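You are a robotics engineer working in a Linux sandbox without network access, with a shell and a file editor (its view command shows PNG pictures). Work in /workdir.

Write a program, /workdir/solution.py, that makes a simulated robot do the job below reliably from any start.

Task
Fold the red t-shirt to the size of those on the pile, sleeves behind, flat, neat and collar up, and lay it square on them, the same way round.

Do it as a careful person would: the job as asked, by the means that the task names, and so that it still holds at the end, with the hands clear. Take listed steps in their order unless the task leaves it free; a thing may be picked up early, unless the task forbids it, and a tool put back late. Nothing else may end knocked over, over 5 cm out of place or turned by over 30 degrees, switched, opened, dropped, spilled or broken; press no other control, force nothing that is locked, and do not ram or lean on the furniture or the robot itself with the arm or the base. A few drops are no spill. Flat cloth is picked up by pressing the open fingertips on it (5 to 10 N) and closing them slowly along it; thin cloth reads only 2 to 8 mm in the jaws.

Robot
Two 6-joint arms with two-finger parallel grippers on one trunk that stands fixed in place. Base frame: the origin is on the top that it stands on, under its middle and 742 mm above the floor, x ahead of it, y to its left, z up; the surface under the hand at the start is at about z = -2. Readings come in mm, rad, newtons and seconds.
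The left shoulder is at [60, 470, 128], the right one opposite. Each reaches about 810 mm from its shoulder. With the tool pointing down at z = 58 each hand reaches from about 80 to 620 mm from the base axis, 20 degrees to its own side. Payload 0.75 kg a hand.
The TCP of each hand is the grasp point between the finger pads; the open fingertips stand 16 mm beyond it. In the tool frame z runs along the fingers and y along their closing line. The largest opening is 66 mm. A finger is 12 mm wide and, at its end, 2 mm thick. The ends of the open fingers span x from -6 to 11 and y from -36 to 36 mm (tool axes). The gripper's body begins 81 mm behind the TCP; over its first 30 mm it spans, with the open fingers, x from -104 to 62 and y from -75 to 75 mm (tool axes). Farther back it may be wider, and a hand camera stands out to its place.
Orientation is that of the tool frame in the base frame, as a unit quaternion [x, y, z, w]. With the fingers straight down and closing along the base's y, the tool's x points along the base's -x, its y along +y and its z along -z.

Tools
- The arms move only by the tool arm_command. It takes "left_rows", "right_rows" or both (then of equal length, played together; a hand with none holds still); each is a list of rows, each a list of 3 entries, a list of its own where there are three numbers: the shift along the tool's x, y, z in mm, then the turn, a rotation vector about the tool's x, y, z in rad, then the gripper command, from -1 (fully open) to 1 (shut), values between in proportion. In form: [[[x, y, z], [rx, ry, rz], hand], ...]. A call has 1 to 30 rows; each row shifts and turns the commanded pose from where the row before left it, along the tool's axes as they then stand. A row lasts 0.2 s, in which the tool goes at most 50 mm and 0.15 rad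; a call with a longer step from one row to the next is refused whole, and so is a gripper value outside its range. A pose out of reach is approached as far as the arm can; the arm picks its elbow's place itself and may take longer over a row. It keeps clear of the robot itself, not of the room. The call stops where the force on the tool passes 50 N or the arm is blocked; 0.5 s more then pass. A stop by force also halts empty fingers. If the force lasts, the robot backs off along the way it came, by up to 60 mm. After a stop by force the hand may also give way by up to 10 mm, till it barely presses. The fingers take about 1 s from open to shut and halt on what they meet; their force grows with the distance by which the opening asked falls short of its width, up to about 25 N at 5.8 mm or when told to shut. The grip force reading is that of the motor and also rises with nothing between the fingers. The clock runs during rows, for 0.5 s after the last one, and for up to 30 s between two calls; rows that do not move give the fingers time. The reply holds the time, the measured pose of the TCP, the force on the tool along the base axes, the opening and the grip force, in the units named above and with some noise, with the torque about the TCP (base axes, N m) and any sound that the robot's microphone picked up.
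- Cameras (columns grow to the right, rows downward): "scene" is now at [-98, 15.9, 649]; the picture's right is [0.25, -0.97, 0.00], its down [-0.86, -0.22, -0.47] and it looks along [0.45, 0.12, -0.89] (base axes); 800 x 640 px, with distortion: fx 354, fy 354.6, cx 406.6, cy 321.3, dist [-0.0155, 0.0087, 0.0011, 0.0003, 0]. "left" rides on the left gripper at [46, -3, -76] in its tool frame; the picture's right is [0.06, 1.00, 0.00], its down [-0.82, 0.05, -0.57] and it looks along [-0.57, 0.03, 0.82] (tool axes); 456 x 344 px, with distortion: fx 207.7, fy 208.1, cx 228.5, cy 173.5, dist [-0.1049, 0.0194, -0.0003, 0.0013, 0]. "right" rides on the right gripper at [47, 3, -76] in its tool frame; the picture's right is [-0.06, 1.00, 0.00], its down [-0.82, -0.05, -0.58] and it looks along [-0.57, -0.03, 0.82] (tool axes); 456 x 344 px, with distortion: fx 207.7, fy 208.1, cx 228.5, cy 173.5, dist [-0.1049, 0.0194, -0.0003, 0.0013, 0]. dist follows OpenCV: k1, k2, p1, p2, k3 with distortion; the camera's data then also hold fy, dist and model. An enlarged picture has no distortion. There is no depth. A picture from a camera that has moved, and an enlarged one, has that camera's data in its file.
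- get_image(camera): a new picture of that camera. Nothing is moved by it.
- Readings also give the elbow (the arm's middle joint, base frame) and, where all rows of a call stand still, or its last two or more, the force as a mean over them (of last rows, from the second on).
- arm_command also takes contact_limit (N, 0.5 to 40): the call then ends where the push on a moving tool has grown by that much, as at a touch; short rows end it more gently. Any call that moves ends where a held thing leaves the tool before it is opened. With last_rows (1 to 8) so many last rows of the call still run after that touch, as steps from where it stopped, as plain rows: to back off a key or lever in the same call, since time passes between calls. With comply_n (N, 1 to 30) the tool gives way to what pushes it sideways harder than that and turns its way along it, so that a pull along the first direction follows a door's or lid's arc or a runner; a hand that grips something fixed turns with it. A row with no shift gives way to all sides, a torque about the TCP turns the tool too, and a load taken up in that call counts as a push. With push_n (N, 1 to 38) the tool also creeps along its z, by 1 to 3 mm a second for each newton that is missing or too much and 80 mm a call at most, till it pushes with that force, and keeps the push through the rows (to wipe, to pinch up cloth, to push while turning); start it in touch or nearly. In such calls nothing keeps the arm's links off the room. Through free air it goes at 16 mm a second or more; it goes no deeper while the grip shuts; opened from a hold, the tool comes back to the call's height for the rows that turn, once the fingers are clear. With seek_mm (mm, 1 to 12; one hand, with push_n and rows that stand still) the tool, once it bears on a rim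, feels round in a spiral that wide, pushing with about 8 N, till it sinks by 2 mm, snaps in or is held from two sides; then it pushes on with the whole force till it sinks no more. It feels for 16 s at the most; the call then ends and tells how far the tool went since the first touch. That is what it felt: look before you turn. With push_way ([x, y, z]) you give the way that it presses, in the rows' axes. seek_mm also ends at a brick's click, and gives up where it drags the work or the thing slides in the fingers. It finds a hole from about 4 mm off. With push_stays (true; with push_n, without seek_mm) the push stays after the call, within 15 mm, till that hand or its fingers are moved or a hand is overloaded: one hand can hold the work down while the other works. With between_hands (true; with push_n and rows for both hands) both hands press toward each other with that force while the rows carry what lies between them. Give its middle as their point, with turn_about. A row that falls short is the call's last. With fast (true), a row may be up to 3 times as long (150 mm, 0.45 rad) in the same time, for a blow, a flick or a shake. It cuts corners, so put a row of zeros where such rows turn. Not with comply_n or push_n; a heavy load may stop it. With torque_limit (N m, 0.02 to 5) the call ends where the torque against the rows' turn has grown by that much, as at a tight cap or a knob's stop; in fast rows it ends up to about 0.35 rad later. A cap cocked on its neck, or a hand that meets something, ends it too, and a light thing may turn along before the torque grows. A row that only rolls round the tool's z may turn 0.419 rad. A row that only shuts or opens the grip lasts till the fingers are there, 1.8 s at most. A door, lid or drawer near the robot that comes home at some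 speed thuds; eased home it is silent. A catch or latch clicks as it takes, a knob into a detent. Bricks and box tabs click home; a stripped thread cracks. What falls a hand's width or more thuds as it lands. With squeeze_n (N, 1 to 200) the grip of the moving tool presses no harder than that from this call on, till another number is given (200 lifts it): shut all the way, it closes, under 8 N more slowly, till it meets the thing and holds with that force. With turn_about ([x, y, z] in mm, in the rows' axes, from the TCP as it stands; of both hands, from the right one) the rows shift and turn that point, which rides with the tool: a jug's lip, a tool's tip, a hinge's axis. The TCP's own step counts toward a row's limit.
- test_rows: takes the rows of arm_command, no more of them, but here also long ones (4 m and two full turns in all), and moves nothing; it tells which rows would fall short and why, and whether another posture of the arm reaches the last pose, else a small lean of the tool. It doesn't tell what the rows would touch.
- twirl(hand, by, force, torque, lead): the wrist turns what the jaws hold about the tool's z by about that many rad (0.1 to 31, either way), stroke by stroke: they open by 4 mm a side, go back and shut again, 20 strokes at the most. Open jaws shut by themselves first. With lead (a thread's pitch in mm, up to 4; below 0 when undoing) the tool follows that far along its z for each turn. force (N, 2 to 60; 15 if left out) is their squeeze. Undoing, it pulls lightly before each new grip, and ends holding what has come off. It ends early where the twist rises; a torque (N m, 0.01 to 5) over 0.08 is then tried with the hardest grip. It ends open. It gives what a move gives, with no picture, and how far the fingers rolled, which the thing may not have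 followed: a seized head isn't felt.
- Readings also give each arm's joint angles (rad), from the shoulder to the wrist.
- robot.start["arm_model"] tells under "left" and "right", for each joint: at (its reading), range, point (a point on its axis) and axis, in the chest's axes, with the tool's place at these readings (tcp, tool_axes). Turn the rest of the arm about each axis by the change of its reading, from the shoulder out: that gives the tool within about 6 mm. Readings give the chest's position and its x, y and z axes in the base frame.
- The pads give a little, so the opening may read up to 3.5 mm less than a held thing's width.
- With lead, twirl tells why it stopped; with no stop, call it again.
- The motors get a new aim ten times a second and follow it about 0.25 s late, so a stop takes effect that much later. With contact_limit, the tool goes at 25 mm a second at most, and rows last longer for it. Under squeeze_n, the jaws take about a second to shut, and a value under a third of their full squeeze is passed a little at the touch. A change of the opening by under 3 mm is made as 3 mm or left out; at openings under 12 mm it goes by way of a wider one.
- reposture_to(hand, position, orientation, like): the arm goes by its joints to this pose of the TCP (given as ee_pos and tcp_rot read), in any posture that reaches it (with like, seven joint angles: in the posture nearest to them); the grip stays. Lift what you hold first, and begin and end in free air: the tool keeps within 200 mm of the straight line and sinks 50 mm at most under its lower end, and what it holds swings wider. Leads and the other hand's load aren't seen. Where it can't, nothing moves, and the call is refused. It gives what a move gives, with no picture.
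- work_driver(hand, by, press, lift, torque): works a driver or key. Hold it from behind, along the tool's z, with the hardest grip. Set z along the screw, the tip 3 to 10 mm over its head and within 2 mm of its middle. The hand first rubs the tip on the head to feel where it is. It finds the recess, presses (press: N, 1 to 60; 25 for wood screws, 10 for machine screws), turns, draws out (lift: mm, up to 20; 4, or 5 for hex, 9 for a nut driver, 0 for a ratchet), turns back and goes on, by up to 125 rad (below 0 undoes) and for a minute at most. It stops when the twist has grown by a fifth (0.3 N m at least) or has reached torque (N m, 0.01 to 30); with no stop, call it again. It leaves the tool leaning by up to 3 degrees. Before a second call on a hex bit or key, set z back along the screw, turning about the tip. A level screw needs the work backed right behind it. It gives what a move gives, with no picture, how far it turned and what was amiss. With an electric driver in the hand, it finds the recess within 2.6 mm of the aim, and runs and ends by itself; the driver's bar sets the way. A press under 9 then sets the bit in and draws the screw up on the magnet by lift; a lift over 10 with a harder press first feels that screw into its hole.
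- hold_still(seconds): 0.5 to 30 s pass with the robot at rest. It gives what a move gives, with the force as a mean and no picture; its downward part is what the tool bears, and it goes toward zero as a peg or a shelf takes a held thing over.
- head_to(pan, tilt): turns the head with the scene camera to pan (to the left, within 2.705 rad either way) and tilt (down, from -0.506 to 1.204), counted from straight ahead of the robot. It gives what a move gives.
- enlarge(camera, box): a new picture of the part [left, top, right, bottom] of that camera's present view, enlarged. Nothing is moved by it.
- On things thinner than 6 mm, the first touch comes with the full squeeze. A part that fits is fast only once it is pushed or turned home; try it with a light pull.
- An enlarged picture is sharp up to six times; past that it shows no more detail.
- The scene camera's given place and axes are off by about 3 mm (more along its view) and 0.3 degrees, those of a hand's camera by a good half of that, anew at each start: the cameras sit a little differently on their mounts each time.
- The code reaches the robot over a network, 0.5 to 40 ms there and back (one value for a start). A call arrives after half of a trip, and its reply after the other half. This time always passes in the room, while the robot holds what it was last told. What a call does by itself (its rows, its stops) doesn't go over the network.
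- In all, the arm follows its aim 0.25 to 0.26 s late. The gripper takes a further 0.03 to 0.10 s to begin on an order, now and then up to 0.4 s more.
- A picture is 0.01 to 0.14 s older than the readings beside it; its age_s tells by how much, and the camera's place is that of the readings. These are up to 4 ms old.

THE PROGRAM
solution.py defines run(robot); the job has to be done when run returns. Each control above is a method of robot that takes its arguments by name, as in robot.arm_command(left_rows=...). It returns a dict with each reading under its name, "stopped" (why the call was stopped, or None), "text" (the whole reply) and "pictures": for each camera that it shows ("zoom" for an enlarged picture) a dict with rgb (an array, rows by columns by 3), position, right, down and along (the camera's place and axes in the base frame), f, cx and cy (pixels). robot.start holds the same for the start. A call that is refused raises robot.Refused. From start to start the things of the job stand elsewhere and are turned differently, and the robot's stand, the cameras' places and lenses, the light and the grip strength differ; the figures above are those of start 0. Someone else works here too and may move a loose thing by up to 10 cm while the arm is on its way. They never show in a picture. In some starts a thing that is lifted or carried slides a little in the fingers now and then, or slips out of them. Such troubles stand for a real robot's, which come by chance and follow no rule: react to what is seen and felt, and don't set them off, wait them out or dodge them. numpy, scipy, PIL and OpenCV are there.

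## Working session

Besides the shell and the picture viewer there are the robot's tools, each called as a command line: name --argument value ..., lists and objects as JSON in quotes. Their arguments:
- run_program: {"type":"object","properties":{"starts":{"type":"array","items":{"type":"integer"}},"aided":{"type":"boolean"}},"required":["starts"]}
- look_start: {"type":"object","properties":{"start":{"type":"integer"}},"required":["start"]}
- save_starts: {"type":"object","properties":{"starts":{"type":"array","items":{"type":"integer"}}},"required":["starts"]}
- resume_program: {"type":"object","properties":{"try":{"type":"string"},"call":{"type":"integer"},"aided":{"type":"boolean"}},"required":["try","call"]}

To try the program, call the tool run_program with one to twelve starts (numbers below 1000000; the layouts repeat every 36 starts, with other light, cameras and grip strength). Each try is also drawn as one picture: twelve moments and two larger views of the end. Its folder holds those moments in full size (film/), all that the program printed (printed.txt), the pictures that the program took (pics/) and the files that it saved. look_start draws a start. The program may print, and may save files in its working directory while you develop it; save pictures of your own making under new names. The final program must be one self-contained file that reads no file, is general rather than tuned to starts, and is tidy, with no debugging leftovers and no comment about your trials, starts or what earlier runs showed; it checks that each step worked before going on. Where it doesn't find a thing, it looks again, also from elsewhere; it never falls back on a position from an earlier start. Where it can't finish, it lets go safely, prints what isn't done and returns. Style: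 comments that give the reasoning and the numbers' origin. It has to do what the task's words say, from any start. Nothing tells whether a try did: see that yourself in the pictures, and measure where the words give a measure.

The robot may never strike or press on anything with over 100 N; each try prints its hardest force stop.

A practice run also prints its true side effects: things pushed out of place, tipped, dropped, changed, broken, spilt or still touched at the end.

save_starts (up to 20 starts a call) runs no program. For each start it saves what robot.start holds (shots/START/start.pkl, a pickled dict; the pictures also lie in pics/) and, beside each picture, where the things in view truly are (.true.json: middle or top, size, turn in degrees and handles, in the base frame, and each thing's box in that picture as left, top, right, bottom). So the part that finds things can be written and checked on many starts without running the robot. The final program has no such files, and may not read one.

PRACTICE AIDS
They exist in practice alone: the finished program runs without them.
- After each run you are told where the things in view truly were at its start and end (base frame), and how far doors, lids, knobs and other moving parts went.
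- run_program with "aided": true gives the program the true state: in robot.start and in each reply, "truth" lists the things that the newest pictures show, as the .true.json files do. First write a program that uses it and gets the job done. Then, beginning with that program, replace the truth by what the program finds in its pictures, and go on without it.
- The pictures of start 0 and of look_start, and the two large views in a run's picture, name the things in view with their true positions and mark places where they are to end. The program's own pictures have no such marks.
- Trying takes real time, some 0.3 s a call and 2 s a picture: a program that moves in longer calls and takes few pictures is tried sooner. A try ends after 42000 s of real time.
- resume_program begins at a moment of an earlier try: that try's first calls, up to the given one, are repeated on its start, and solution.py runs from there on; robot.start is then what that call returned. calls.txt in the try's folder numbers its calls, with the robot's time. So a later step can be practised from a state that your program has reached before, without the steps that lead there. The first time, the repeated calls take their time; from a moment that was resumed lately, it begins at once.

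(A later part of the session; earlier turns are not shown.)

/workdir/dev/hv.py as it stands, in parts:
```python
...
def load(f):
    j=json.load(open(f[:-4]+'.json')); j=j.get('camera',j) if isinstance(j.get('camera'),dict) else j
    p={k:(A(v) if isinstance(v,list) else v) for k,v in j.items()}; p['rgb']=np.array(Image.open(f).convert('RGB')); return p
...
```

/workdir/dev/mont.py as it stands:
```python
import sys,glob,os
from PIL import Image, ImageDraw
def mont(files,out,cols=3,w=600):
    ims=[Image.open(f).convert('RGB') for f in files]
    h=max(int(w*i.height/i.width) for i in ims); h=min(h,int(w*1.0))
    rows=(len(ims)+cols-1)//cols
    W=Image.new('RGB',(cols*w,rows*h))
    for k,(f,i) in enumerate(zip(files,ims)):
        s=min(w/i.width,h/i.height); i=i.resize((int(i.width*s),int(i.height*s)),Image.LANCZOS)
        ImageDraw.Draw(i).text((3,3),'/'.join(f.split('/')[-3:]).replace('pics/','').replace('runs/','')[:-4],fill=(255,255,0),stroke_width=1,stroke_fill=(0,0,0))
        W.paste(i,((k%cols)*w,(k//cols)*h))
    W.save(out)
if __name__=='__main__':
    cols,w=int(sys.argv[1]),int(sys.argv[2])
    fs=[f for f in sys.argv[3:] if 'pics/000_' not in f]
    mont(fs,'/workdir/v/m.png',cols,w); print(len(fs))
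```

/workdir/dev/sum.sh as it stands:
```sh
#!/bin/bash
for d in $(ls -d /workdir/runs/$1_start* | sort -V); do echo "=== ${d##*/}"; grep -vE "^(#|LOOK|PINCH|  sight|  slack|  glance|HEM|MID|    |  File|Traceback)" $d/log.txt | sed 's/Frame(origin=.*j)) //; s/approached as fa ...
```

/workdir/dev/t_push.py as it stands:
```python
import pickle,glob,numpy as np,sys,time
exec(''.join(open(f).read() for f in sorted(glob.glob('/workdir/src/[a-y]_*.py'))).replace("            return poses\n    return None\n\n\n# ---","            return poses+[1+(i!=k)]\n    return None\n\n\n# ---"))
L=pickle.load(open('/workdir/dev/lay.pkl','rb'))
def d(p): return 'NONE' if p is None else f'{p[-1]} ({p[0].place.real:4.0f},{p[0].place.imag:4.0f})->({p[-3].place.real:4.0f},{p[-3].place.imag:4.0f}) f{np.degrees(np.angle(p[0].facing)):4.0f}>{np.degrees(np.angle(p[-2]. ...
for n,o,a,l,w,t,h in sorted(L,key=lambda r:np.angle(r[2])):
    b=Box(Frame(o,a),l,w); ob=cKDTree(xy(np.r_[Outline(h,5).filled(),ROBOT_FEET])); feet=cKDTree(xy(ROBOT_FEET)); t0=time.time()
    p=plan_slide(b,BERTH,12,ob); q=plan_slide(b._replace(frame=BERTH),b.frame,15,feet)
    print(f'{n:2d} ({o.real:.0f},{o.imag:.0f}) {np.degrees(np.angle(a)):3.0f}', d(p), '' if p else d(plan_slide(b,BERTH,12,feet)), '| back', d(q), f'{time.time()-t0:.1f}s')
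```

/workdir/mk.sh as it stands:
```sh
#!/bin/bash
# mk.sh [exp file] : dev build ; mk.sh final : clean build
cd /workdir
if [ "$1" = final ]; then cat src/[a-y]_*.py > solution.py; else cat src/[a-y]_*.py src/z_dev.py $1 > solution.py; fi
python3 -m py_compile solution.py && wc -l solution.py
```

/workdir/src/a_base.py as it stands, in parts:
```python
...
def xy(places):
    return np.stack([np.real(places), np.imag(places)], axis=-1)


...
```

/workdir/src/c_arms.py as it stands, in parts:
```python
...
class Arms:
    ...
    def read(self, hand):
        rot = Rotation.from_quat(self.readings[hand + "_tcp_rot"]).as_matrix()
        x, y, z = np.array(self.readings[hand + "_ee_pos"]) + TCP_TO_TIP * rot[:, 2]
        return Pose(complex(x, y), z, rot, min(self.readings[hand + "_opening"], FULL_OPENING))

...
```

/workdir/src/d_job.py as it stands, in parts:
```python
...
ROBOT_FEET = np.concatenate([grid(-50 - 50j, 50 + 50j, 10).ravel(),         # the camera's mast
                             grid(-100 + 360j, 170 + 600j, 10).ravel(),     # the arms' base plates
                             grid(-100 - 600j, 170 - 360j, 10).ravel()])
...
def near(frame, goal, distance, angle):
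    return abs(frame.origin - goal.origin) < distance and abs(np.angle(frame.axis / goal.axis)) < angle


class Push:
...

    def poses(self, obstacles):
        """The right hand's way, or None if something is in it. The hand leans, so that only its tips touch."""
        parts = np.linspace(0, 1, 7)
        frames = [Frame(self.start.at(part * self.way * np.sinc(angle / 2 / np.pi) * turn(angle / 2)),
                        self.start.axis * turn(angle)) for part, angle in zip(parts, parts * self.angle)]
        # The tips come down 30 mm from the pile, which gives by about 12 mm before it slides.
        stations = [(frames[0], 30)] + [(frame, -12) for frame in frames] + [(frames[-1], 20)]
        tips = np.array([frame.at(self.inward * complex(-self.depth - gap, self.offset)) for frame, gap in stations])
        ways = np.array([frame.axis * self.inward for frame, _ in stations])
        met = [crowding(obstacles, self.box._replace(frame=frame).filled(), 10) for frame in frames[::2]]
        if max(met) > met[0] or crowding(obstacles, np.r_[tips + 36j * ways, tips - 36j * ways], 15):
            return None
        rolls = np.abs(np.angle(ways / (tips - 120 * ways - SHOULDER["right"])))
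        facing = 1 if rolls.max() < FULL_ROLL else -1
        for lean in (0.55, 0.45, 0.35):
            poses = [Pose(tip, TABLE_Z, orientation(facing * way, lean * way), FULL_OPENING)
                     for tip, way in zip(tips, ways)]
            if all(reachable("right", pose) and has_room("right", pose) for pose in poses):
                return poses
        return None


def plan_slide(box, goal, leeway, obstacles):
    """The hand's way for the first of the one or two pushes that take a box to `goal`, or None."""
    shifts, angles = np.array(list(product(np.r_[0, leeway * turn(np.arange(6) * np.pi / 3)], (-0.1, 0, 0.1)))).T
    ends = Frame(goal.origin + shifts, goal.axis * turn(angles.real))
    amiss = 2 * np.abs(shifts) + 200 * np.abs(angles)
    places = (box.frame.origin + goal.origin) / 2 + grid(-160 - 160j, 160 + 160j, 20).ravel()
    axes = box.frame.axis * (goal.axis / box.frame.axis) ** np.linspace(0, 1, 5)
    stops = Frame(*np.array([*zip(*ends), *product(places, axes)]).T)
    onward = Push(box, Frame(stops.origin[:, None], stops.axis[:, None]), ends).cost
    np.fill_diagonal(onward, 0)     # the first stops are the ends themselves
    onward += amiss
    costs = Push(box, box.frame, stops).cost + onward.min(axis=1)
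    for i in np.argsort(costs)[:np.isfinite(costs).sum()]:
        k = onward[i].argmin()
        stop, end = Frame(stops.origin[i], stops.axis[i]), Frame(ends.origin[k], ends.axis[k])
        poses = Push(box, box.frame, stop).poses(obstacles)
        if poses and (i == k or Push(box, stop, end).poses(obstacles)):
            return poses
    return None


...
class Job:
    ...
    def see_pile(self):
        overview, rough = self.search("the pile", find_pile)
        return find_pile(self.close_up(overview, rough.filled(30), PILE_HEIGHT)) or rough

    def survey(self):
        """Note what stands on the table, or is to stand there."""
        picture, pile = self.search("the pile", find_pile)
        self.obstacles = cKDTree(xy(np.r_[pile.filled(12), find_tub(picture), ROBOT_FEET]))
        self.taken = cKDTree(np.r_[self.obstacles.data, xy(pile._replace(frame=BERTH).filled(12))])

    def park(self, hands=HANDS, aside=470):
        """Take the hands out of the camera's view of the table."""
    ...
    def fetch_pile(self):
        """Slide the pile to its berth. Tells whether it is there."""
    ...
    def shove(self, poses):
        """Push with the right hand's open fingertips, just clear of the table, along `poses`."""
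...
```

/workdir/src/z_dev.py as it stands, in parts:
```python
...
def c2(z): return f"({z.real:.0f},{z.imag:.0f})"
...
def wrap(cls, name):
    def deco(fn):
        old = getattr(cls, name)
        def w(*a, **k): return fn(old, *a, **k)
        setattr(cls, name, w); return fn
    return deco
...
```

```bash
cd /workdir && python3 - <<'E'
s=open('src/d_job.py').read()
s=s.replace("def poses(self, obstacles):","def poses(self, obstacles, leans):").replace("for lean in (0.55, 0.45, 0.35):","for lean in leans:")
s=s.replace("    for i in np.argsort(costs)[:np.isfinite(costs).sum()]:","    for leans, i in product([(0.55, 0.45, 0.35), (0.2, 0.1)], np.argsort(costs)[:np.isfinite(costs).sum()]):")
s=s.replace(".poses(obstacles)",".poses(obstacles, leans)")
open('src/d_job.py','w').write(s)
E
python3 dev/t_push.py | head -2
cat > exp/e4.py <<'E'
def experiment(robot):
    job = Job(robot); job.park(aside=600); job.survey()
    print('FETCH', job.fetch_pile())
    for _ in range(5):
        pile = job.see_pile()
        if not job.home or near(pile.frame, job.home, 25, .2): break
        poses = plan_slide(pile, job.home, 15, cKDTree(xy(ROBOT_FEET)))
        if not poses: print('NO PLAN'); break
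        job.shove(poses)
@wrap(Job, 'shove')
def _(old, s, p):
    print(f'PUSH {c2(p[0].place)}->{c2(p[-2].place)} f{np.degrees(np.angle(p[0].facing)):4.0f}>{np.degrees(np.angle(p[-1].facing)):4.0f} l{p[0].lean:.2f}'); return old(s, p)
E
./mk.sh exp/e4.py
```

```text
 5 (449,-407) -41 2 ( 522,-313)->( 468,-381) f  49>  49 l0.10  | back 1 ( 165,-155)->( 392,-328) f -29> -41 l0.55 1.1s
20 (325,-407) -38 NONE 2 ( 257,-507)->( 338,-390) f  52>  52 l0.55 | back 2 ( 156,-169)->( 298,-253) f -29> -29 l0.55 1.4s
1195 solution.py
```

run_program --starts '[0,5,6,7,8,9,16,17,18,24,29,35]' --aided true

```text
start 0: the program ran to its end; ended at 31 s after 24 calls; force stops 0; side effects: none; picture: runs/033_start0/film.png
truly, at the start (base frame, mm): red t-shirt middle [378.0, 158.0, 24.0], its own corners (two of the hem, then the upper outer ends) [[377.0, 177.0, -1.0], [336.0, 125.0, -1.0], [310.0, 92.0, 3.0], [423.0, 246.0, -1.0]], the middle of its top edge [270.0, 118.0, -1.0], 24% lying open; folded green t-shirt middle [299.0, -169.0, 28.0]; folded blue t-shirt middle [304.0, -161.0, 8.0]; blue washing tub middle [559.0, 587.0, 33.0], turned -7.0 degrees
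truly, at the end (base frame, mm): red t-shirt middle [378.0, 158.0, 24.0], its own corners (two of the hem, then the upper outer ends) [[377.0, 177.0, -1.0], [336.0, 125.0, -1.0], [310.0, 92.0, 3.0], [423.0, 246.0, -1.0]], the middle of its top edge [270.0, 118.0, -1.0], 24% lying open; blue washing tub middle [559.0, 587.0, 33.0], turned -7.0 degrees

start 5: the program ran to its end; ended at 58 s after 42 calls; force stops 0; side effects: none; picture: runs/033_start5/film.png
truly, at the start (base frame, mm): red t-shirt middle [417.0, 3.0, 22.0], its own corners (two of the hem, then the upper outer ends) [[430.0, 17.0, -2.0], [364.0, 11.0, -2.0], [322.0, 7.0, 2.0], [512.0, 31.0, -3.0]], the middle of its top edge [313.0, 53.0, -2.0], 24% lying open; folded green t-shirt middle [446.0, -407.0, 26.0]; folded blue t-shirt middle [454.0, -406.0, 6.0]
truly, at the end (base frame, mm): red t-shirt middle [417.0, 3.0, 22.0], its own corners (two of the hem, then the upper outer ends) [[430.0, 17.0, -2.0], [364.0, 11.0, -2.0], [322.0, 7.0, 2.0], [512.0, 31.0, -3.0]], the middle of its top edge [313.0, 53.0, -2.0], 24% lying open; folded green t-shirt middle [439.0, -397.0, 26.0]; folded blue t-shirt middle [446.0, -395.0, 6.0]

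start 6: the program ran to its end; ended at 47 s after 33 calls; force stops 0; side effects: none; picture: runs/033_start6/film.png
truly, at the start (base frame, mm): red t-shirt middle [276.0, 62.0, 22.0], its own corners (two of the hem, then the upper outer ends) [[279.0, 81.0, -2.0], [229.0, 37.0, -2.0], [198.0, 8.0, 2.0], [336.0, 141.0, -3.0]], the middle of its top edge [163.0, 40.0, -2.0], 24% lying open; folded green t-shirt middle [182.0, -222.0, 26.0]; folded blue t-shirt middle [184.0, -214.0, 6.0]; blue washing tub middle [595.0, 509.0, 32.0], turned -12.0 degrees
truly, at the end (base frame, mm): red t-shirt middle [276.0, 62.0, 23.0], its own corners (two of the hem, then the upper outer ends) [[279.0, 81.0, -2.0], [229.0, 37.0, -2.0], [198.0, 8.0, 2.0], [336.0, 141.0, -3.0]], the middle of its top edge [164.0, 40.0, -2.0], 24% lying open; blue washing tub middle [595.0, 509.0, 32.0], turned -12.0 degrees

start 7: the program ran to its end; ended at 70 s after 49 calls; force stops 0; side effects: none; picture: runs/033_start7/film.png
truly, at the start (base frame, mm): red t-shirt middle [239.0, 70.0, 16.0], its own corners (two of the hem, then the upper outer ends) [[241.0, 89.0, -8.0], [193.0, 43.0, -8.0], [163.0, 13.0, -4.0], [295.0, 152.0, -9.0]], the middle of its top edge [127.0, 43.0, -8.0], 24% lying open; folded green t-shirt middle [302.0, -283.0, 20.0]; folded blue t-shirt middle [302.0, -274.0, 0.0]; blue washing tub middle [461.0, 469.0, 26.0], turned -6.0 degrees
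truly, at the end (base frame, mm): red t-shirt middle [239.0, 70.0, 13.0], its own corners (two of the hem, then the upper outer ends) [[241.0, 89.0, -8.0], [193.0, 43.0, -8.0], [163.0, 13.0, -4.0], [295.0, 152.0, -8.0]], the middle of its top edge [127.0, 43.0, -8.0], 24% lying open; blue washing tub middle [461.0, 469.0, 26.0], turned -6.0 degrees; folded green t-shirt middle [306.0, -289.0, 20.0]; folded blue t-shirt middle [309.0, -286.0, 0.0]

start 8: the program ran to its end; ended at 32 s after 22 calls; force stops 0; side effects: yd pile was pushed out of place; yd pile was pushed out of place; picture: runs/033_start8/film.png
truly, at the start (base frame, mm): red t-shirt middle [311.0, 8.0, 20.0], its own corners (two of the hem, then the upper outer ends) [[321.0, 24.0, -4.0], [258.0, 3.0, -4.0], [218.0, -12.0, 0.0], [397.0, 57.0, -4.0]], the middle of its top edge [198.0, 31.0, -4.0], 24% lying open; folded green t-shirt middle [306.0, -364.0, 24.0]; folded blue t-shirt middle [309.0, -356.0, 5.0]
truly, at the end (base frame, mm): red t-shirt middle [311.0, 8.0, 20.0], its own corners (two of the hem, then the upper outer ends) [[321.0, 24.0, -4.0], [258.0, 3.0, -4.0], [218.0, -12.0, 0.0], [397.0, 57.0, -4.0]], the middle of its top edge [198.0, 31.0, -4.0], 24% lying open; folded green t-shirt middle [284.0, -245.0, 24.0]; folded blue t-shirt middle [291.0, -242.0, 5.0]; blue washing tub middle [558.0, 510.0, 30.0], turned -11.0 degrees

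start 9: the program ran to its end; ended at 17 s after 12 calls; force stops 0; side effects: yd pile was pushed out of place; yd pile was pushed out of place; picture: runs/033_start9/film.png
truly, at the start (base frame, mm): red t-shirt middle [322.0, 54.0, 20.0], its own corners (two of the hem, then the upper outer ends) [[330.0, 71.0, -5.0], [270.0, 42.0, -5.0], [232.0, 24.0, -1.0], [402.0, 113.0, -5.0]], the middle of its top edge [208.0, 64.0, -5.0], 24% lying open; folded green t-shirt middle [385.0, -195.0, 24.0]; folded blue t-shirt middle [388.0, -187.0, 4.0]; blue washing tub middle [521.0, 553.0, 29.0], turned -10.0 degrees
truly, at the end (base frame, mm): red t-shirt middle [324.0, 52.0, 17.0], its own corners (two of the hem, then the upper outer ends) [[330.0, 71.0, -5.0], [270.0, 42.0, -5.0], [232.0, 23.0, -1.0], [402.0, 113.0, -5.0]], the middle of its top edge [205.0, 63.0, -5.0], 25% lying open; folded blue t-shirt middle [404.0, -305.0, 4.0]; folded green t-shirt middle [397.0, -307.0, 24.0]; blue washing tub middle [521.0, 553.0, 29.0], turned -10.0 degrees

start 16: the program ran to its end; ended at 70 s after 47 calls; force stops 0; side effects: none; picture: runs/033_start16/film.png
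truly, at the start (base frame, mm): red t-shirt middle [125.0, 138.0, 16.0], its own corners (two of the hem, then the upper outer ends) [[137.0, 153.0, -8.0], [72.0, 139.0, -8.0], [31.0, 129.0, -4.0], [216.0, 178.0, -8.0]], the middle of its top edge [16.0, 174.0, -8.0], 24% lying open; blue washing tub middle [411.0, 602.0, 26.0], turned -5.0 degrees; folded green t-shirt middle [272.0, -209.0, 20.0]; folded blue t-shirt middle [272.0, -201.0, 1.0]
truly, at the end (base frame, mm): red t-shirt middle [125.0, 139.0, 15.0], its own corners (two of the hem, then the upper outer ends) [[137.0, 153.0, -8.0], [72.0, 139.0, -8.0], [31.0, 129.0, -4.0], [216.0, 178.0, -8.0]], the middle of its top edge [16.0, 174.0, -8.0], 24% lying open; blue washing tub middle [411.0, 602.0, 26.0], turned -5.0 degrees

start 17: the program ran to its end; ended at 30 s after 22 calls; force stops 0; side effects: yd pile was pushed out of place; yd pile was pushed out of place; picture: runs/033_start17/film.png
truly, at the start (base frame, mm): red t-shirt middle [357.0, 84.0, 24.0], its own corners (two of the hem, then the upper outer ends) [[354.0, 103.0, -1.0], [320.0, 46.0, -1.0], [298.0, 9.0, 3.0], [390.0, 178.0, -1.0]], the middle of its top edge [256.0, 29.0, -1.0], 24% lying open; folded green t-shirt middle [344.0, -420.0, 28.0]; folded blue t-shirt middle [351.0, -414.0, 8.0]
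truly, at the end (base frame, mm): red t-shirt middle [357.0, 84.0, 24.0], its own corners (two of the hem, then the upper outer ends) [[354.0, 103.0, -1.0], [320.0, 46.0, -1.0], [298.0, 9.0, 3.0], [390.0, 178.0, -1.0]], the middle of its top edge [256.0, 29.0, -1.0], 24% lying open; folded green t-shirt middle [283.0, -230.0, 28.0]; folded blue t-shirt middle [290.0, -228.0, 8.0]; blue washing tub middle [569.0, 512.0, 33.0], turned -6.0 degrees

start 18: the program ran to its end; ended at 34 s after 22 calls; force stops 0; side effects: none; picture: runs/033_start18/film.png
truly, at the start (base frame, mm): red t-shirt middle [209.0, 167.0, 19.0], its own corners (two of the hem, then the upper outer ends) [[218.0, 184.0, -6.0], [157.0, 157.0, -6.0], [118.0, 140.0, -2.0], [290.0, 223.0, -6.0]], the middle of its top edge [95.0, 180.0, -5.0], 23% lying open; blue washing tub middle [428.0, 585.0, 28.0], turned -7.0 degrees; folded green t-shirt middle [96.0, -234.0, 23.0]; folded blue t-shirt middle [104.0, -231.0, 3.0]
truly, at the end (base frame, mm): red t-shirt middle [209.0, 167.0, 19.0], its own corners (two of the hem, then the upper outer ends) [[218.0, 184.0, -6.0], [157.0, 157.0, -6.0], [118.0, 140.0, -2.0], [290.0, 223.0, -6.0]], the middle of its top edge [95.0, 180.0, -5.0], 23% lying open; folded green t-shirt middle [104.0, -222.0, 23.0]; blue washing tub middle [428.0, 585.0, 28.0], turned -7.0 degrees; folded blue t-shirt middle [110.0, -217.0, 3.0]

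start 24: the program ran to its end; ended at 31 s after 24 calls; force stops 0; side effects: none; picture: runs/033_start24/film.png
truly, at the start (base frame, mm): red t-shirt middle [449.0, 64.0, 24.0], its own corners (two of the hem, then the upper outer ends) [[455.0, 82.0, 0.0], [399.0, 45.0, 0.0], [365.0, 21.0, 4.0], [519.0, 134.0, 0.0]], the middle of its top edge [335.0, 57.0, 0.0], 24% lying open; folded green t-shirt middle [392.0, -374.0, 29.0]; folded blue t-shirt middle [400.0, -372.0, 9.0]
truly, at the end (base frame, mm): red t-shirt middle [449.0, 64.0, 24.0], its own corners (two of the hem, then the upper outer ends) [[455.0, 82.0, 0.0], [399.0, 45.0, 0.0], [365.0, 21.0, 4.0], [519.0, 134.0, 0.0]], the middle of its top edge [335.0, 57.0, 0.0], 24% lying open; folded green t-shirt middle [400.0, -359.0, 29.0]; folded blue t-shirt middle [406.0, -356.0, 9.0]

start 29: the program ran to its end; ended at 6 s after 8 calls; force stops 0; side effects: none; picture: runs/033_start29/film.png
truly, at the start (base frame, mm): red t-shirt middle [295.0, 83.0, 20.0], its own corners (two of the hem, then the upper outer ends) [[297.0, 102.0, -4.0], [249.0, 56.0, -4.0], [218.0, 27.0, 0.0], [353.0, 163.0, -5.0]], the middle of its top edge [183.0, 58.0, -4.0], 24% lying open; folded green t-shirt middle [167.0, -230.0, 24.0]; folded blue t-shirt middle [170.0, -222.0, 4.0]; blue washing tub middle [441.0, 589.0, 29.0], turned -4.0 degrees
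truly, at the end (base frame, mm): red t-shirt middle [295.0, 83.0, 20.0], its own corners (two of the hem, then the upper outer ends) [[297.0, 102.0, -4.0], [249.0, 56.0, -4.0], [218.0, 27.0, 0.0], [353.0, 163.0, -5.0]], the middle of its top edge [183.0, 58.0, -4.0], 24% lying open; blue washing tub middle [441.0, 589.0, 29.0], turned -4.0 degrees; folded green t-shirt middle [167.0, -230.0, 24.0]

start 35: the program ran to its end; ended at 46 s after 31 calls; force stops 0; side effects: none; picture: runs/033_start35/film.png
truly, at the start (base frame, mm): red t-shirt middle [216.0, 45.0, 18.0], its own corners (two of the hem, then the upper outer ends) [[227.0, 61.0, -6.0], [162.0, 43.0, -6.0], [122.0, 32.0, -2.0], [304.0, 89.0, -7.0]], the middle of its top edge [105.0, 76.0, -6.0], 24% lying open; folded green t-shirt middle [312.0, -356.0, 22.0]; folded blue t-shirt middle [313.0, -347.0, 2.0]; blue washing tub middle [425.0, 482.0, 27.0], turned -4.0 degrees
truly, at the end (base frame, mm): red t-shirt middle [216.0, 45.0, 18.0], its own corners (two of the hem, then the upper outer ends) [[227.0, 61.0, -6.0], [162.0, 43.0, -6.0], [122.0, 32.0, -2.0], [304.0, 89.0, -7.0]], the middle of its top edge [105.0, 76.0, -6.0], 24% lying open; blue washing tub middle [425.0, 482.0, 27.0], turned -4.0 degrees; folded green t-shirt middle [310.0, -369.0, 22.0]; folded blue t-shirt middle [312.0, -363.0, 2.0]
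```

```bash
cd /workdir; bash dev/sum.sh 033 170; grep -h "shove" runs/033_start7/log.txt | head -8 | cut -c1-150; python3 dev/mont.py 3 520 $(for s in 0 6 16 8 9 29; do ls runs/033_start$s/pics/*scene.png | tail -1; done)
```

```text
=== 033_start0
PILE (298,-173) 12 217x181 []
PUSH (329,-44)->(374,-198) f 102>  61 l0.45
PILE (280,-251) -24 220x176 [('green', [282.0, -250.0, 27.0]), ('blue ', [290.0, -247.0, 8.0])]
FETCH True
PILE (280,-251) -24 220x176 [('green', [282.0, -250.0, 27.0]), ('blue ', [290.0, -247.0, 8.0])]
PUSH (263,-372)->(347,-241) f  66> 102 l0.55
PILE (300,-182) 12 221x175 []
=== 033_start5
PILE (452,-408) -42 219x180 [('green', [446.0, -407.0, 26.0]), ('blue ', [454.0, -406.0, 6.0])]
PUSH (514,-302)->(458,-390) f  48>  48 l0.20
PILE (416,-464) -41 222x173 [('green', [413.0, -461.0, 26.0]), ('blue ', [421.0, -461.0, 6.0])]
PUSH (505,-387)->(467,-426) f  49>  49 l0.35
PILE (399,-478) -45 222x173 [('green', [395.0, -476.0, 26.0]), ('blue ', [403.0, -476.0, 6.0])]
PUSH (474,-603)->(331,-335) f -45> -34 l0.55
PILE (269,-258) -32 212x178 [('green', [269.0, -256.0, 26.0]), ('blue ', [276.0, -254.0, 6.0])]
FETCH True
PILE (269,-258) -32 213x178 [('green', [269.0, -256.0, 26.0]), ('blue ', [276.0, -254.0, 6.0])]
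PUSH (158,-178)->(387,-338) f -32> -42 l0.55
PILE (444,-398) -41 209x180 [('green', [439.0, -397.0, 26.0]), ('blue ', [446.0, -395.0, 6.0])]
=== 033_start6
PILE (184,-232) 26 214x180 [('green', [182.0, -222.0, 26.0])]
PUSH (44,-258)->(216,-151) f  26> -29 l0.55
PILE (292,-200) -14 209x183 []
PUSH (357,-91)->(345,-188) f  76>  61 l0.55
PILE (270,-249) -28 214x177 [('green', [267.0, -245.0, 26.0]), ('blue ', [274.0, -242.0, 6.0])]
FETCH True
PILE (270,-249) -28 214x177 [('green', [267.0, -245.0, 26.0]), ('blue ', [274.0, -242.0, 6.0])]
PUSH (402,-292)->(257,-164) f -28>  20 l0.55
PILE (166,-226) 16 206x182 []
=== 033_start7
PILE (298,-288) 41 213x179 [('green', [302.0, -283.0, 20.0]), ('blue ', [302.0, -274.0, 0.0])]
PUSH (341,-410)->(205,-271) f 131>  79 l0.45
PILE (257,-206) -4 217x176 []
PUSH (288,-90)->(313,-179) f  86>  67 l0.55
PILE (252,-250) -19 219x175 [('green', [260.0, -252.0, 20.0]), ('blue ', [267.0, -250.0, 0.0])]
PUSH (116,-217)->(174,-224) f -19> -23 l0.55
PILE (262,-250) -20 207x179 [('green', [268.0, -252.0, 20.0]), ('blue ', [274.0, -249.0, 0.0])]
FETCH True
PILE (262,-250) -20 207x179 [('green', [268.0, -252.0, 20.0]), ('blue ', [274.0, -249.0, 0.0])]
PUSH (237,-368)->(291,-268) f  70>  85 l0.45
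PILE (280,-199) -6 217x169 []
PUSH (250,-81)->(220,-260) f  84> 131 l0.55
PILE (302,-291) 40 214x171 [('green', [306.0, -289.0, 20.0]), ('blue ', [309.0, -286.0, 0.0])]
=== 033_start8
PILE (307,-375) 21 214x181 [('green', [306.0, -364.0, 24.0]), ('blue ', [309.0, -356.0, 5.0])]
PUSH (318,-500)->(255,-313) f 111>  74 l0.55
PILE (310,-259) -17 219x175 [('green', [312.0, -256.0, 24.0]), ('blue ', [319.0, -253.0, 5.0])]
PUSH (440,-312)->(366,-299) f 163> 157 l0.55
<run_path>.Failed: right hand out of reach, : row 4 (row 4: joint 6 at its end (1 is at the shoulder); short by 24
=== 033_start9
PILE (382,-199) 25 214x179 []
PUSH (371,-72)->(463,-252) f 115>  61 l0.55
<run_path>.Failed: right hand out of reach, : row 1 (row 1: joint 2, 5 at its end (1 is at the shoulder); short by 13
=== 033_start16
PILE (273,-216) 42 213x180 []
PUSH (339,-318)->(249,-247) f 132> 114 l0.55
PILE (240,-176) 25 218x173 []
PUSH (219,-58)->(325,-193) f 115>  67 l0.55
PILE (264,-254) -20 220x170 [('green', [267.0, -255.0, 20.0]), ('blue ', [273.0, -247.0, 0.0])]
FETCH True
PILE (264,-254) -20 220x170 [('green', [267.0, -255.0, 20.0]), ('blue ', [273.0, -247.0, 0.0])]
PUSH (278,-382)->(370,-228) f  70> 126 l0.55
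PILE (284,-198) 25 218x172 []
PUSH (396,-109)->(316,-131) f  25>  36 l0.45
PILE (241,-216) 35 209x175 [('green', [241.0, -209.0, 20.0])]
PUSH (132,-295)->(198,-266) f  35>  42 l0.35
PILE (259,-202) 40 204x175 []
=== 033_start17
PILE (335,-429) -10 216x181 [('green', [344.0, -420.0, 28.0]), ('blue ', [351.0, -414.0, 8.0])]
PUSH (312,-547)->(325,-362) f  80>  61 l0.55
PILE (368,-309) -34 221x173 [('green', [374.0, -309.0, 28.0]), ('blue ', [382.0, -308.0, 8.0])]
PUSH (482,-392)->(359,-292) f 146> 151 l0.55
<run_path>.Failed: right hand out of reach, : row 4 (row 4: joint 6 at its end (1 is at the shoulder); short by 15
=== 033_start18
PILE (96,-235) -22 215x180 []
PUSH (-45,-217)->(168,-236) f -22> -29 l0.55
PILE (263,-252) -27 208x183 [('green', [261.0, -250.0, 23.0]), ('blue ', [268.0, -247.0, 3.0])]
FETCH True
PILE (263,-251) -27 208x183 [('green', [261.0, -250.0, 23.0]), ('blue ', [268.0, -247.0, 3.0])]
PUSH (396,-286)->(200,-230) f 153> 158 l0.55
<run_path>.Failed: right hand out of reach, : row 5 (row 5: joint 6 at its end (1 is at the shoulder); short by 27
=== 033_start24
PILE (380,-370) -34 215x179 [('green', [392.0, -374.0, 29.0]), ('blue ', [400.0, -372.0, 9.0])]
PUSH (478,-469)->(340,-319) f -34> -29 l0.45
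PILE (264,-244) -35 211x181 [('green', [275.0, -247.0, 29.0]), ('blue ', [282.0, -245.0, 9.0])]
FETCH True
PILE (264,-244) -35 211x181 [('green', [275.0, -247.0, 29.0]), ('blue ', [282.0, -245.0, 9.0])]
PUSH (167,-147)->(316,-298) f -35> -34 l0.55
PILE (388,-356) -29 206x182 [('green', [400.0, -359.0, 29.0]), ('blue ', [406.0, -356.0, 9.0])]
=== 033_start29
PILE (164,-232) 23 213x179 [('green', [167.0, -230.0, 24.0])]
PUSH (23,-250)->(210,-161) f  23> -29 l0.55
<run_path>.Failed: the right hand does not reach far enough
=== 033_start35
PILE (314,-364) 35 213x181 [('green', [312.0, -356.0, 22.0]), ('blue ', [313.0, -347.0, 2.0])]
PUSH (361,-479)->(214,-279) f 125>  56 l0.35
PILE (278,-237) -32 218x174 [('green', [279.0, -238.0, 22.0]), ('blue ', [287.0, -237.0, 2.0])]
FETCH True
PILE (278,-237) -32 218x175 [('green', [279.0, -238.0, 22.0]), ('blue ', [287.0, -237.0, 2.0])]
PUSH (144,-188)->(234,-264) f -32> -15 l0.55
PILE (324,-263) -19 209x180 [('green', [325.0, -263.0, 22.0]), ('blue ', [331.0, -260.0, 2.0])]
PUSH (335,-140)->(249,-312) f  71> 119 l0.55
PILE (312,-376) 28 213x175 [('green', [310.0, -369.0, 22.0]), ('blue ', [312.0, -363.0, 2.0])]
#9 [14 9.6] shove/approach n19 | r [ 350 -413   33] F[1 0 3] o66.0  
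#10 [17 12.0] shove/touch_down n10 | r [ 350 -413   -4] F[ 2 -2  3] o65.7 stopped in row 9 (right hand): touch 
#11 [34 16.1] _/shove n18 | r [ 197 -302    7] F[ 4  3 -2] o66.0  
#12 [39 17.5] _/shove n4 | r [ 182 -368  137] F[ 0  0 -2] o66.0  
#13 [41 19.2] shove/park n6 | r [ 246 -598  228] F[-2  1 -3] o66.0  
#18 [52 23.2] shove/approach n15 | r [299 -97  21] F[1 2 2] o66.0  
#19 [94 25.6] shove/touch_down n10 | r [298 -99  -9] F[0 0 0] o66.0 stopped in row 9 (right hand): touch 
#20 [122 28.3] _/shove n11 | r [ 324 -152    7] F[-4 -5  1] o66.0  
6
```

View /workdir/v/m.png

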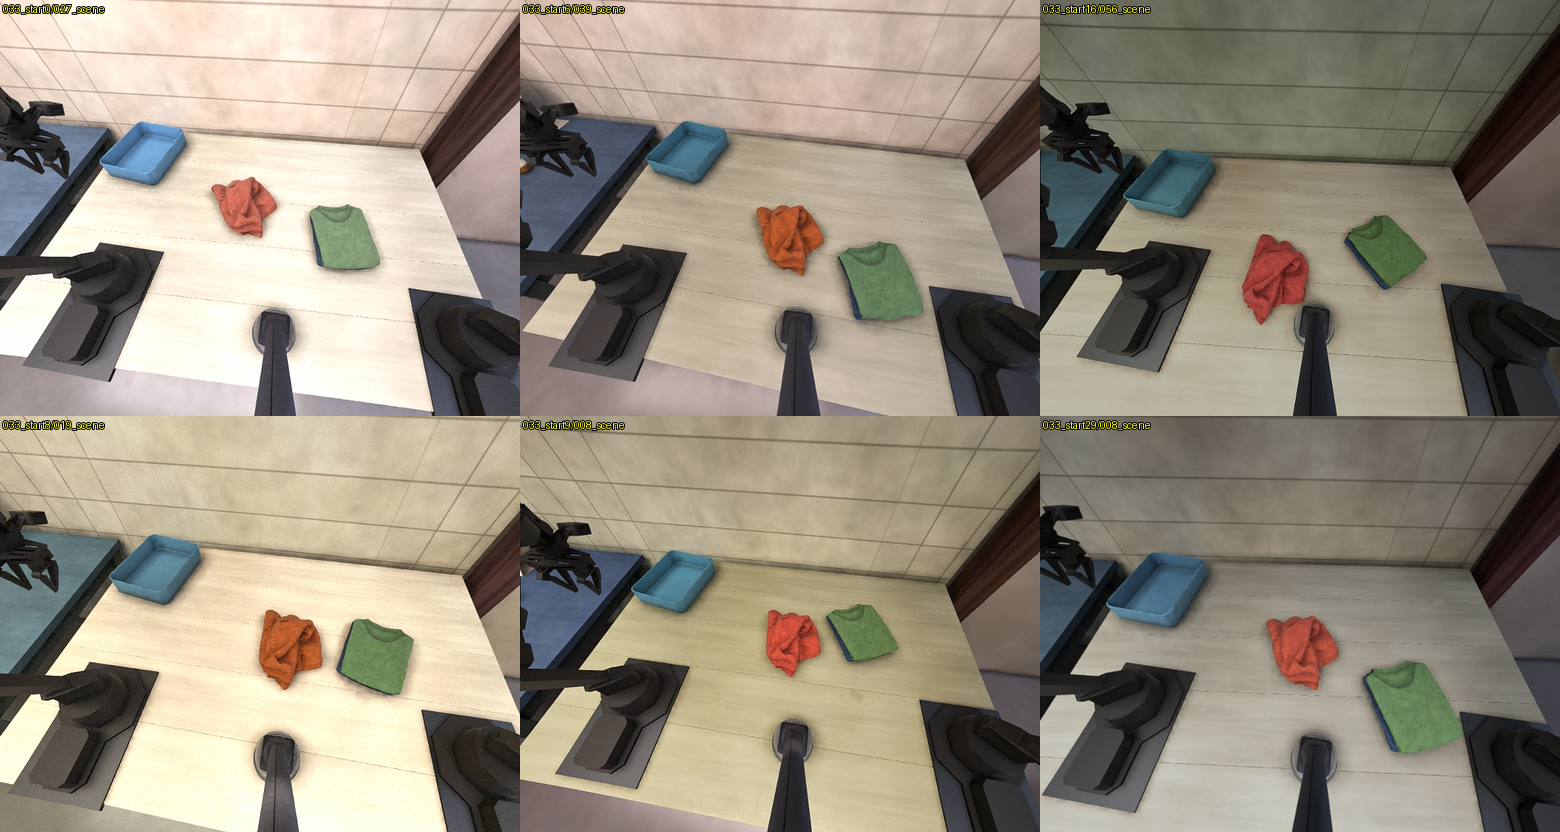

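```bash
cd /workdir && grep -n "def ik" -B3 -A22 dev/lib.py; python3 - <<'E'
import pickle
s=pickle.load(open('/workdir/shots/0/start.pkl','rb'))
m=s['arm_model']['right']
import pprint; pprint.pprint(m,width=200)
print(s['right_joint angles'], s['right_ee_pos'], s['right_tcp_rot'], s['right_elbow'])
E
```

```text
124-        for i,c in enumerate(t['own_corners']+[t['neck']]): 
125-            q=(int((y1-c[1])/.8),int((x1-c[0])/.8)); cv2.circle(tv,q,3,(0,0,255),-1); cv2.putText(tv,str(i),q,0,.5,(0,0,255))
126-    b.save(name,tv); return z,t
127:def ik(h,p,R):
128-    """heading, upper-arm lean, elbow bend, forearm roll, wrist pitch, tool roll (right-arm signs)"""
129-    w=np.asarray(p)-199.7*R[:,2]-SH[h]; q1=np.arctan2(w[1],w[0]); r=np.hypot(w[0],w[1]); d=np.hypot(r,w[2])
130-    a,c=305.9,300.
131-    if d>=a+c: return None
132-    lean=np.arctan2(r,w[2])-np.arccos((a*a+d*d-c*c)/(2*a*d)); bend=np.pi-np.arccos((a*a+c*c-d*d)/(2*a*c))
133-    F=Rot.from_euler('ZY',[q1,lean+bend]).as_matrix()
134-    q4,q5,q6=Rot.from_matrix(F.T@R).as_euler('ZYZ')
135-    return A(q1,lean-0.196,bend+0.196,q4,q5,q6)
136-
137-import os
138-def start_no(): return int(os.getcwd().split('start')[-1])
139-def ok(h,p,R):
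140-    q=ik(h,p,R)
141-    if q is None: return False
142-    roll=(q[5]+np.pi)%(2*np.pi)-np.pi
143-    return q[2]>0.62 and q[2]<3.0 and q[4]<2.1 and -1.7<q[1]<1.2
144-def auto(h,p,yaw=None,mint=0.):
145-    hd=heading(h,p)
146-    for t in np.arange(mint,2.0,0.02):
147-        R=ori(hd if yaw is None else yaw,t,hd)
148-        if ok(h,p,R): return R
149-    print('UNREACHABLE',h,p); return ori(hd if yaw is None else yaw,1.0,hd)
{'at': [0.97267, 0.70354, 0.0, 0.50545, 0.0014, 1.95302, 0.96848],
 'axis': [[0.0, 0.0, 1.0], [-0.8264, 0.5631, 0.0], [0.0, 0.0, 0.0], [-0.8264, 0.5631, 0.0], [0.5266, 0.7729, 0.3541], [-0.8267, 0.5627, 0.0013], [-0.0125, -0.0161, -0.9998]],
 'point': [[60.0, -470.0, -48.0], [60.0, -470.0, 0.0], [60.0, -470.0, 0.0], [194.8, -272.1, 190.3], [300.2, -117.5, 261.1], [352.8, -40.2, 296.5], [351.5, -41.9, 191.8]],
 'range': [[-3.05433, 3.05433], [-1.81514, 1.22173], [0.0, 0.0], [0.03491, 3.10669], [-3.05433, 3.05433], [-1.8326, 2.19911], [-3.05433, 3.05433]],
 'slides': [False, False, False, False, False, False, False],
 'tcp': [350.4, -43.4, 96.8],
 'tool_axes': [[-0.9999, -0.0039, 0.0117], [-0.0041, 0.9999, -0.016], [-0.0117, -0.0161, -0.9998]]}
[0.972, 0.703, 0.0, 0.506, 0.002, 1.953, 0.969] [350.4, -43.8, 224.6] [-0.002, 1.0, -0.008, -0.006] [194.9, -271.9, 318.1]
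```

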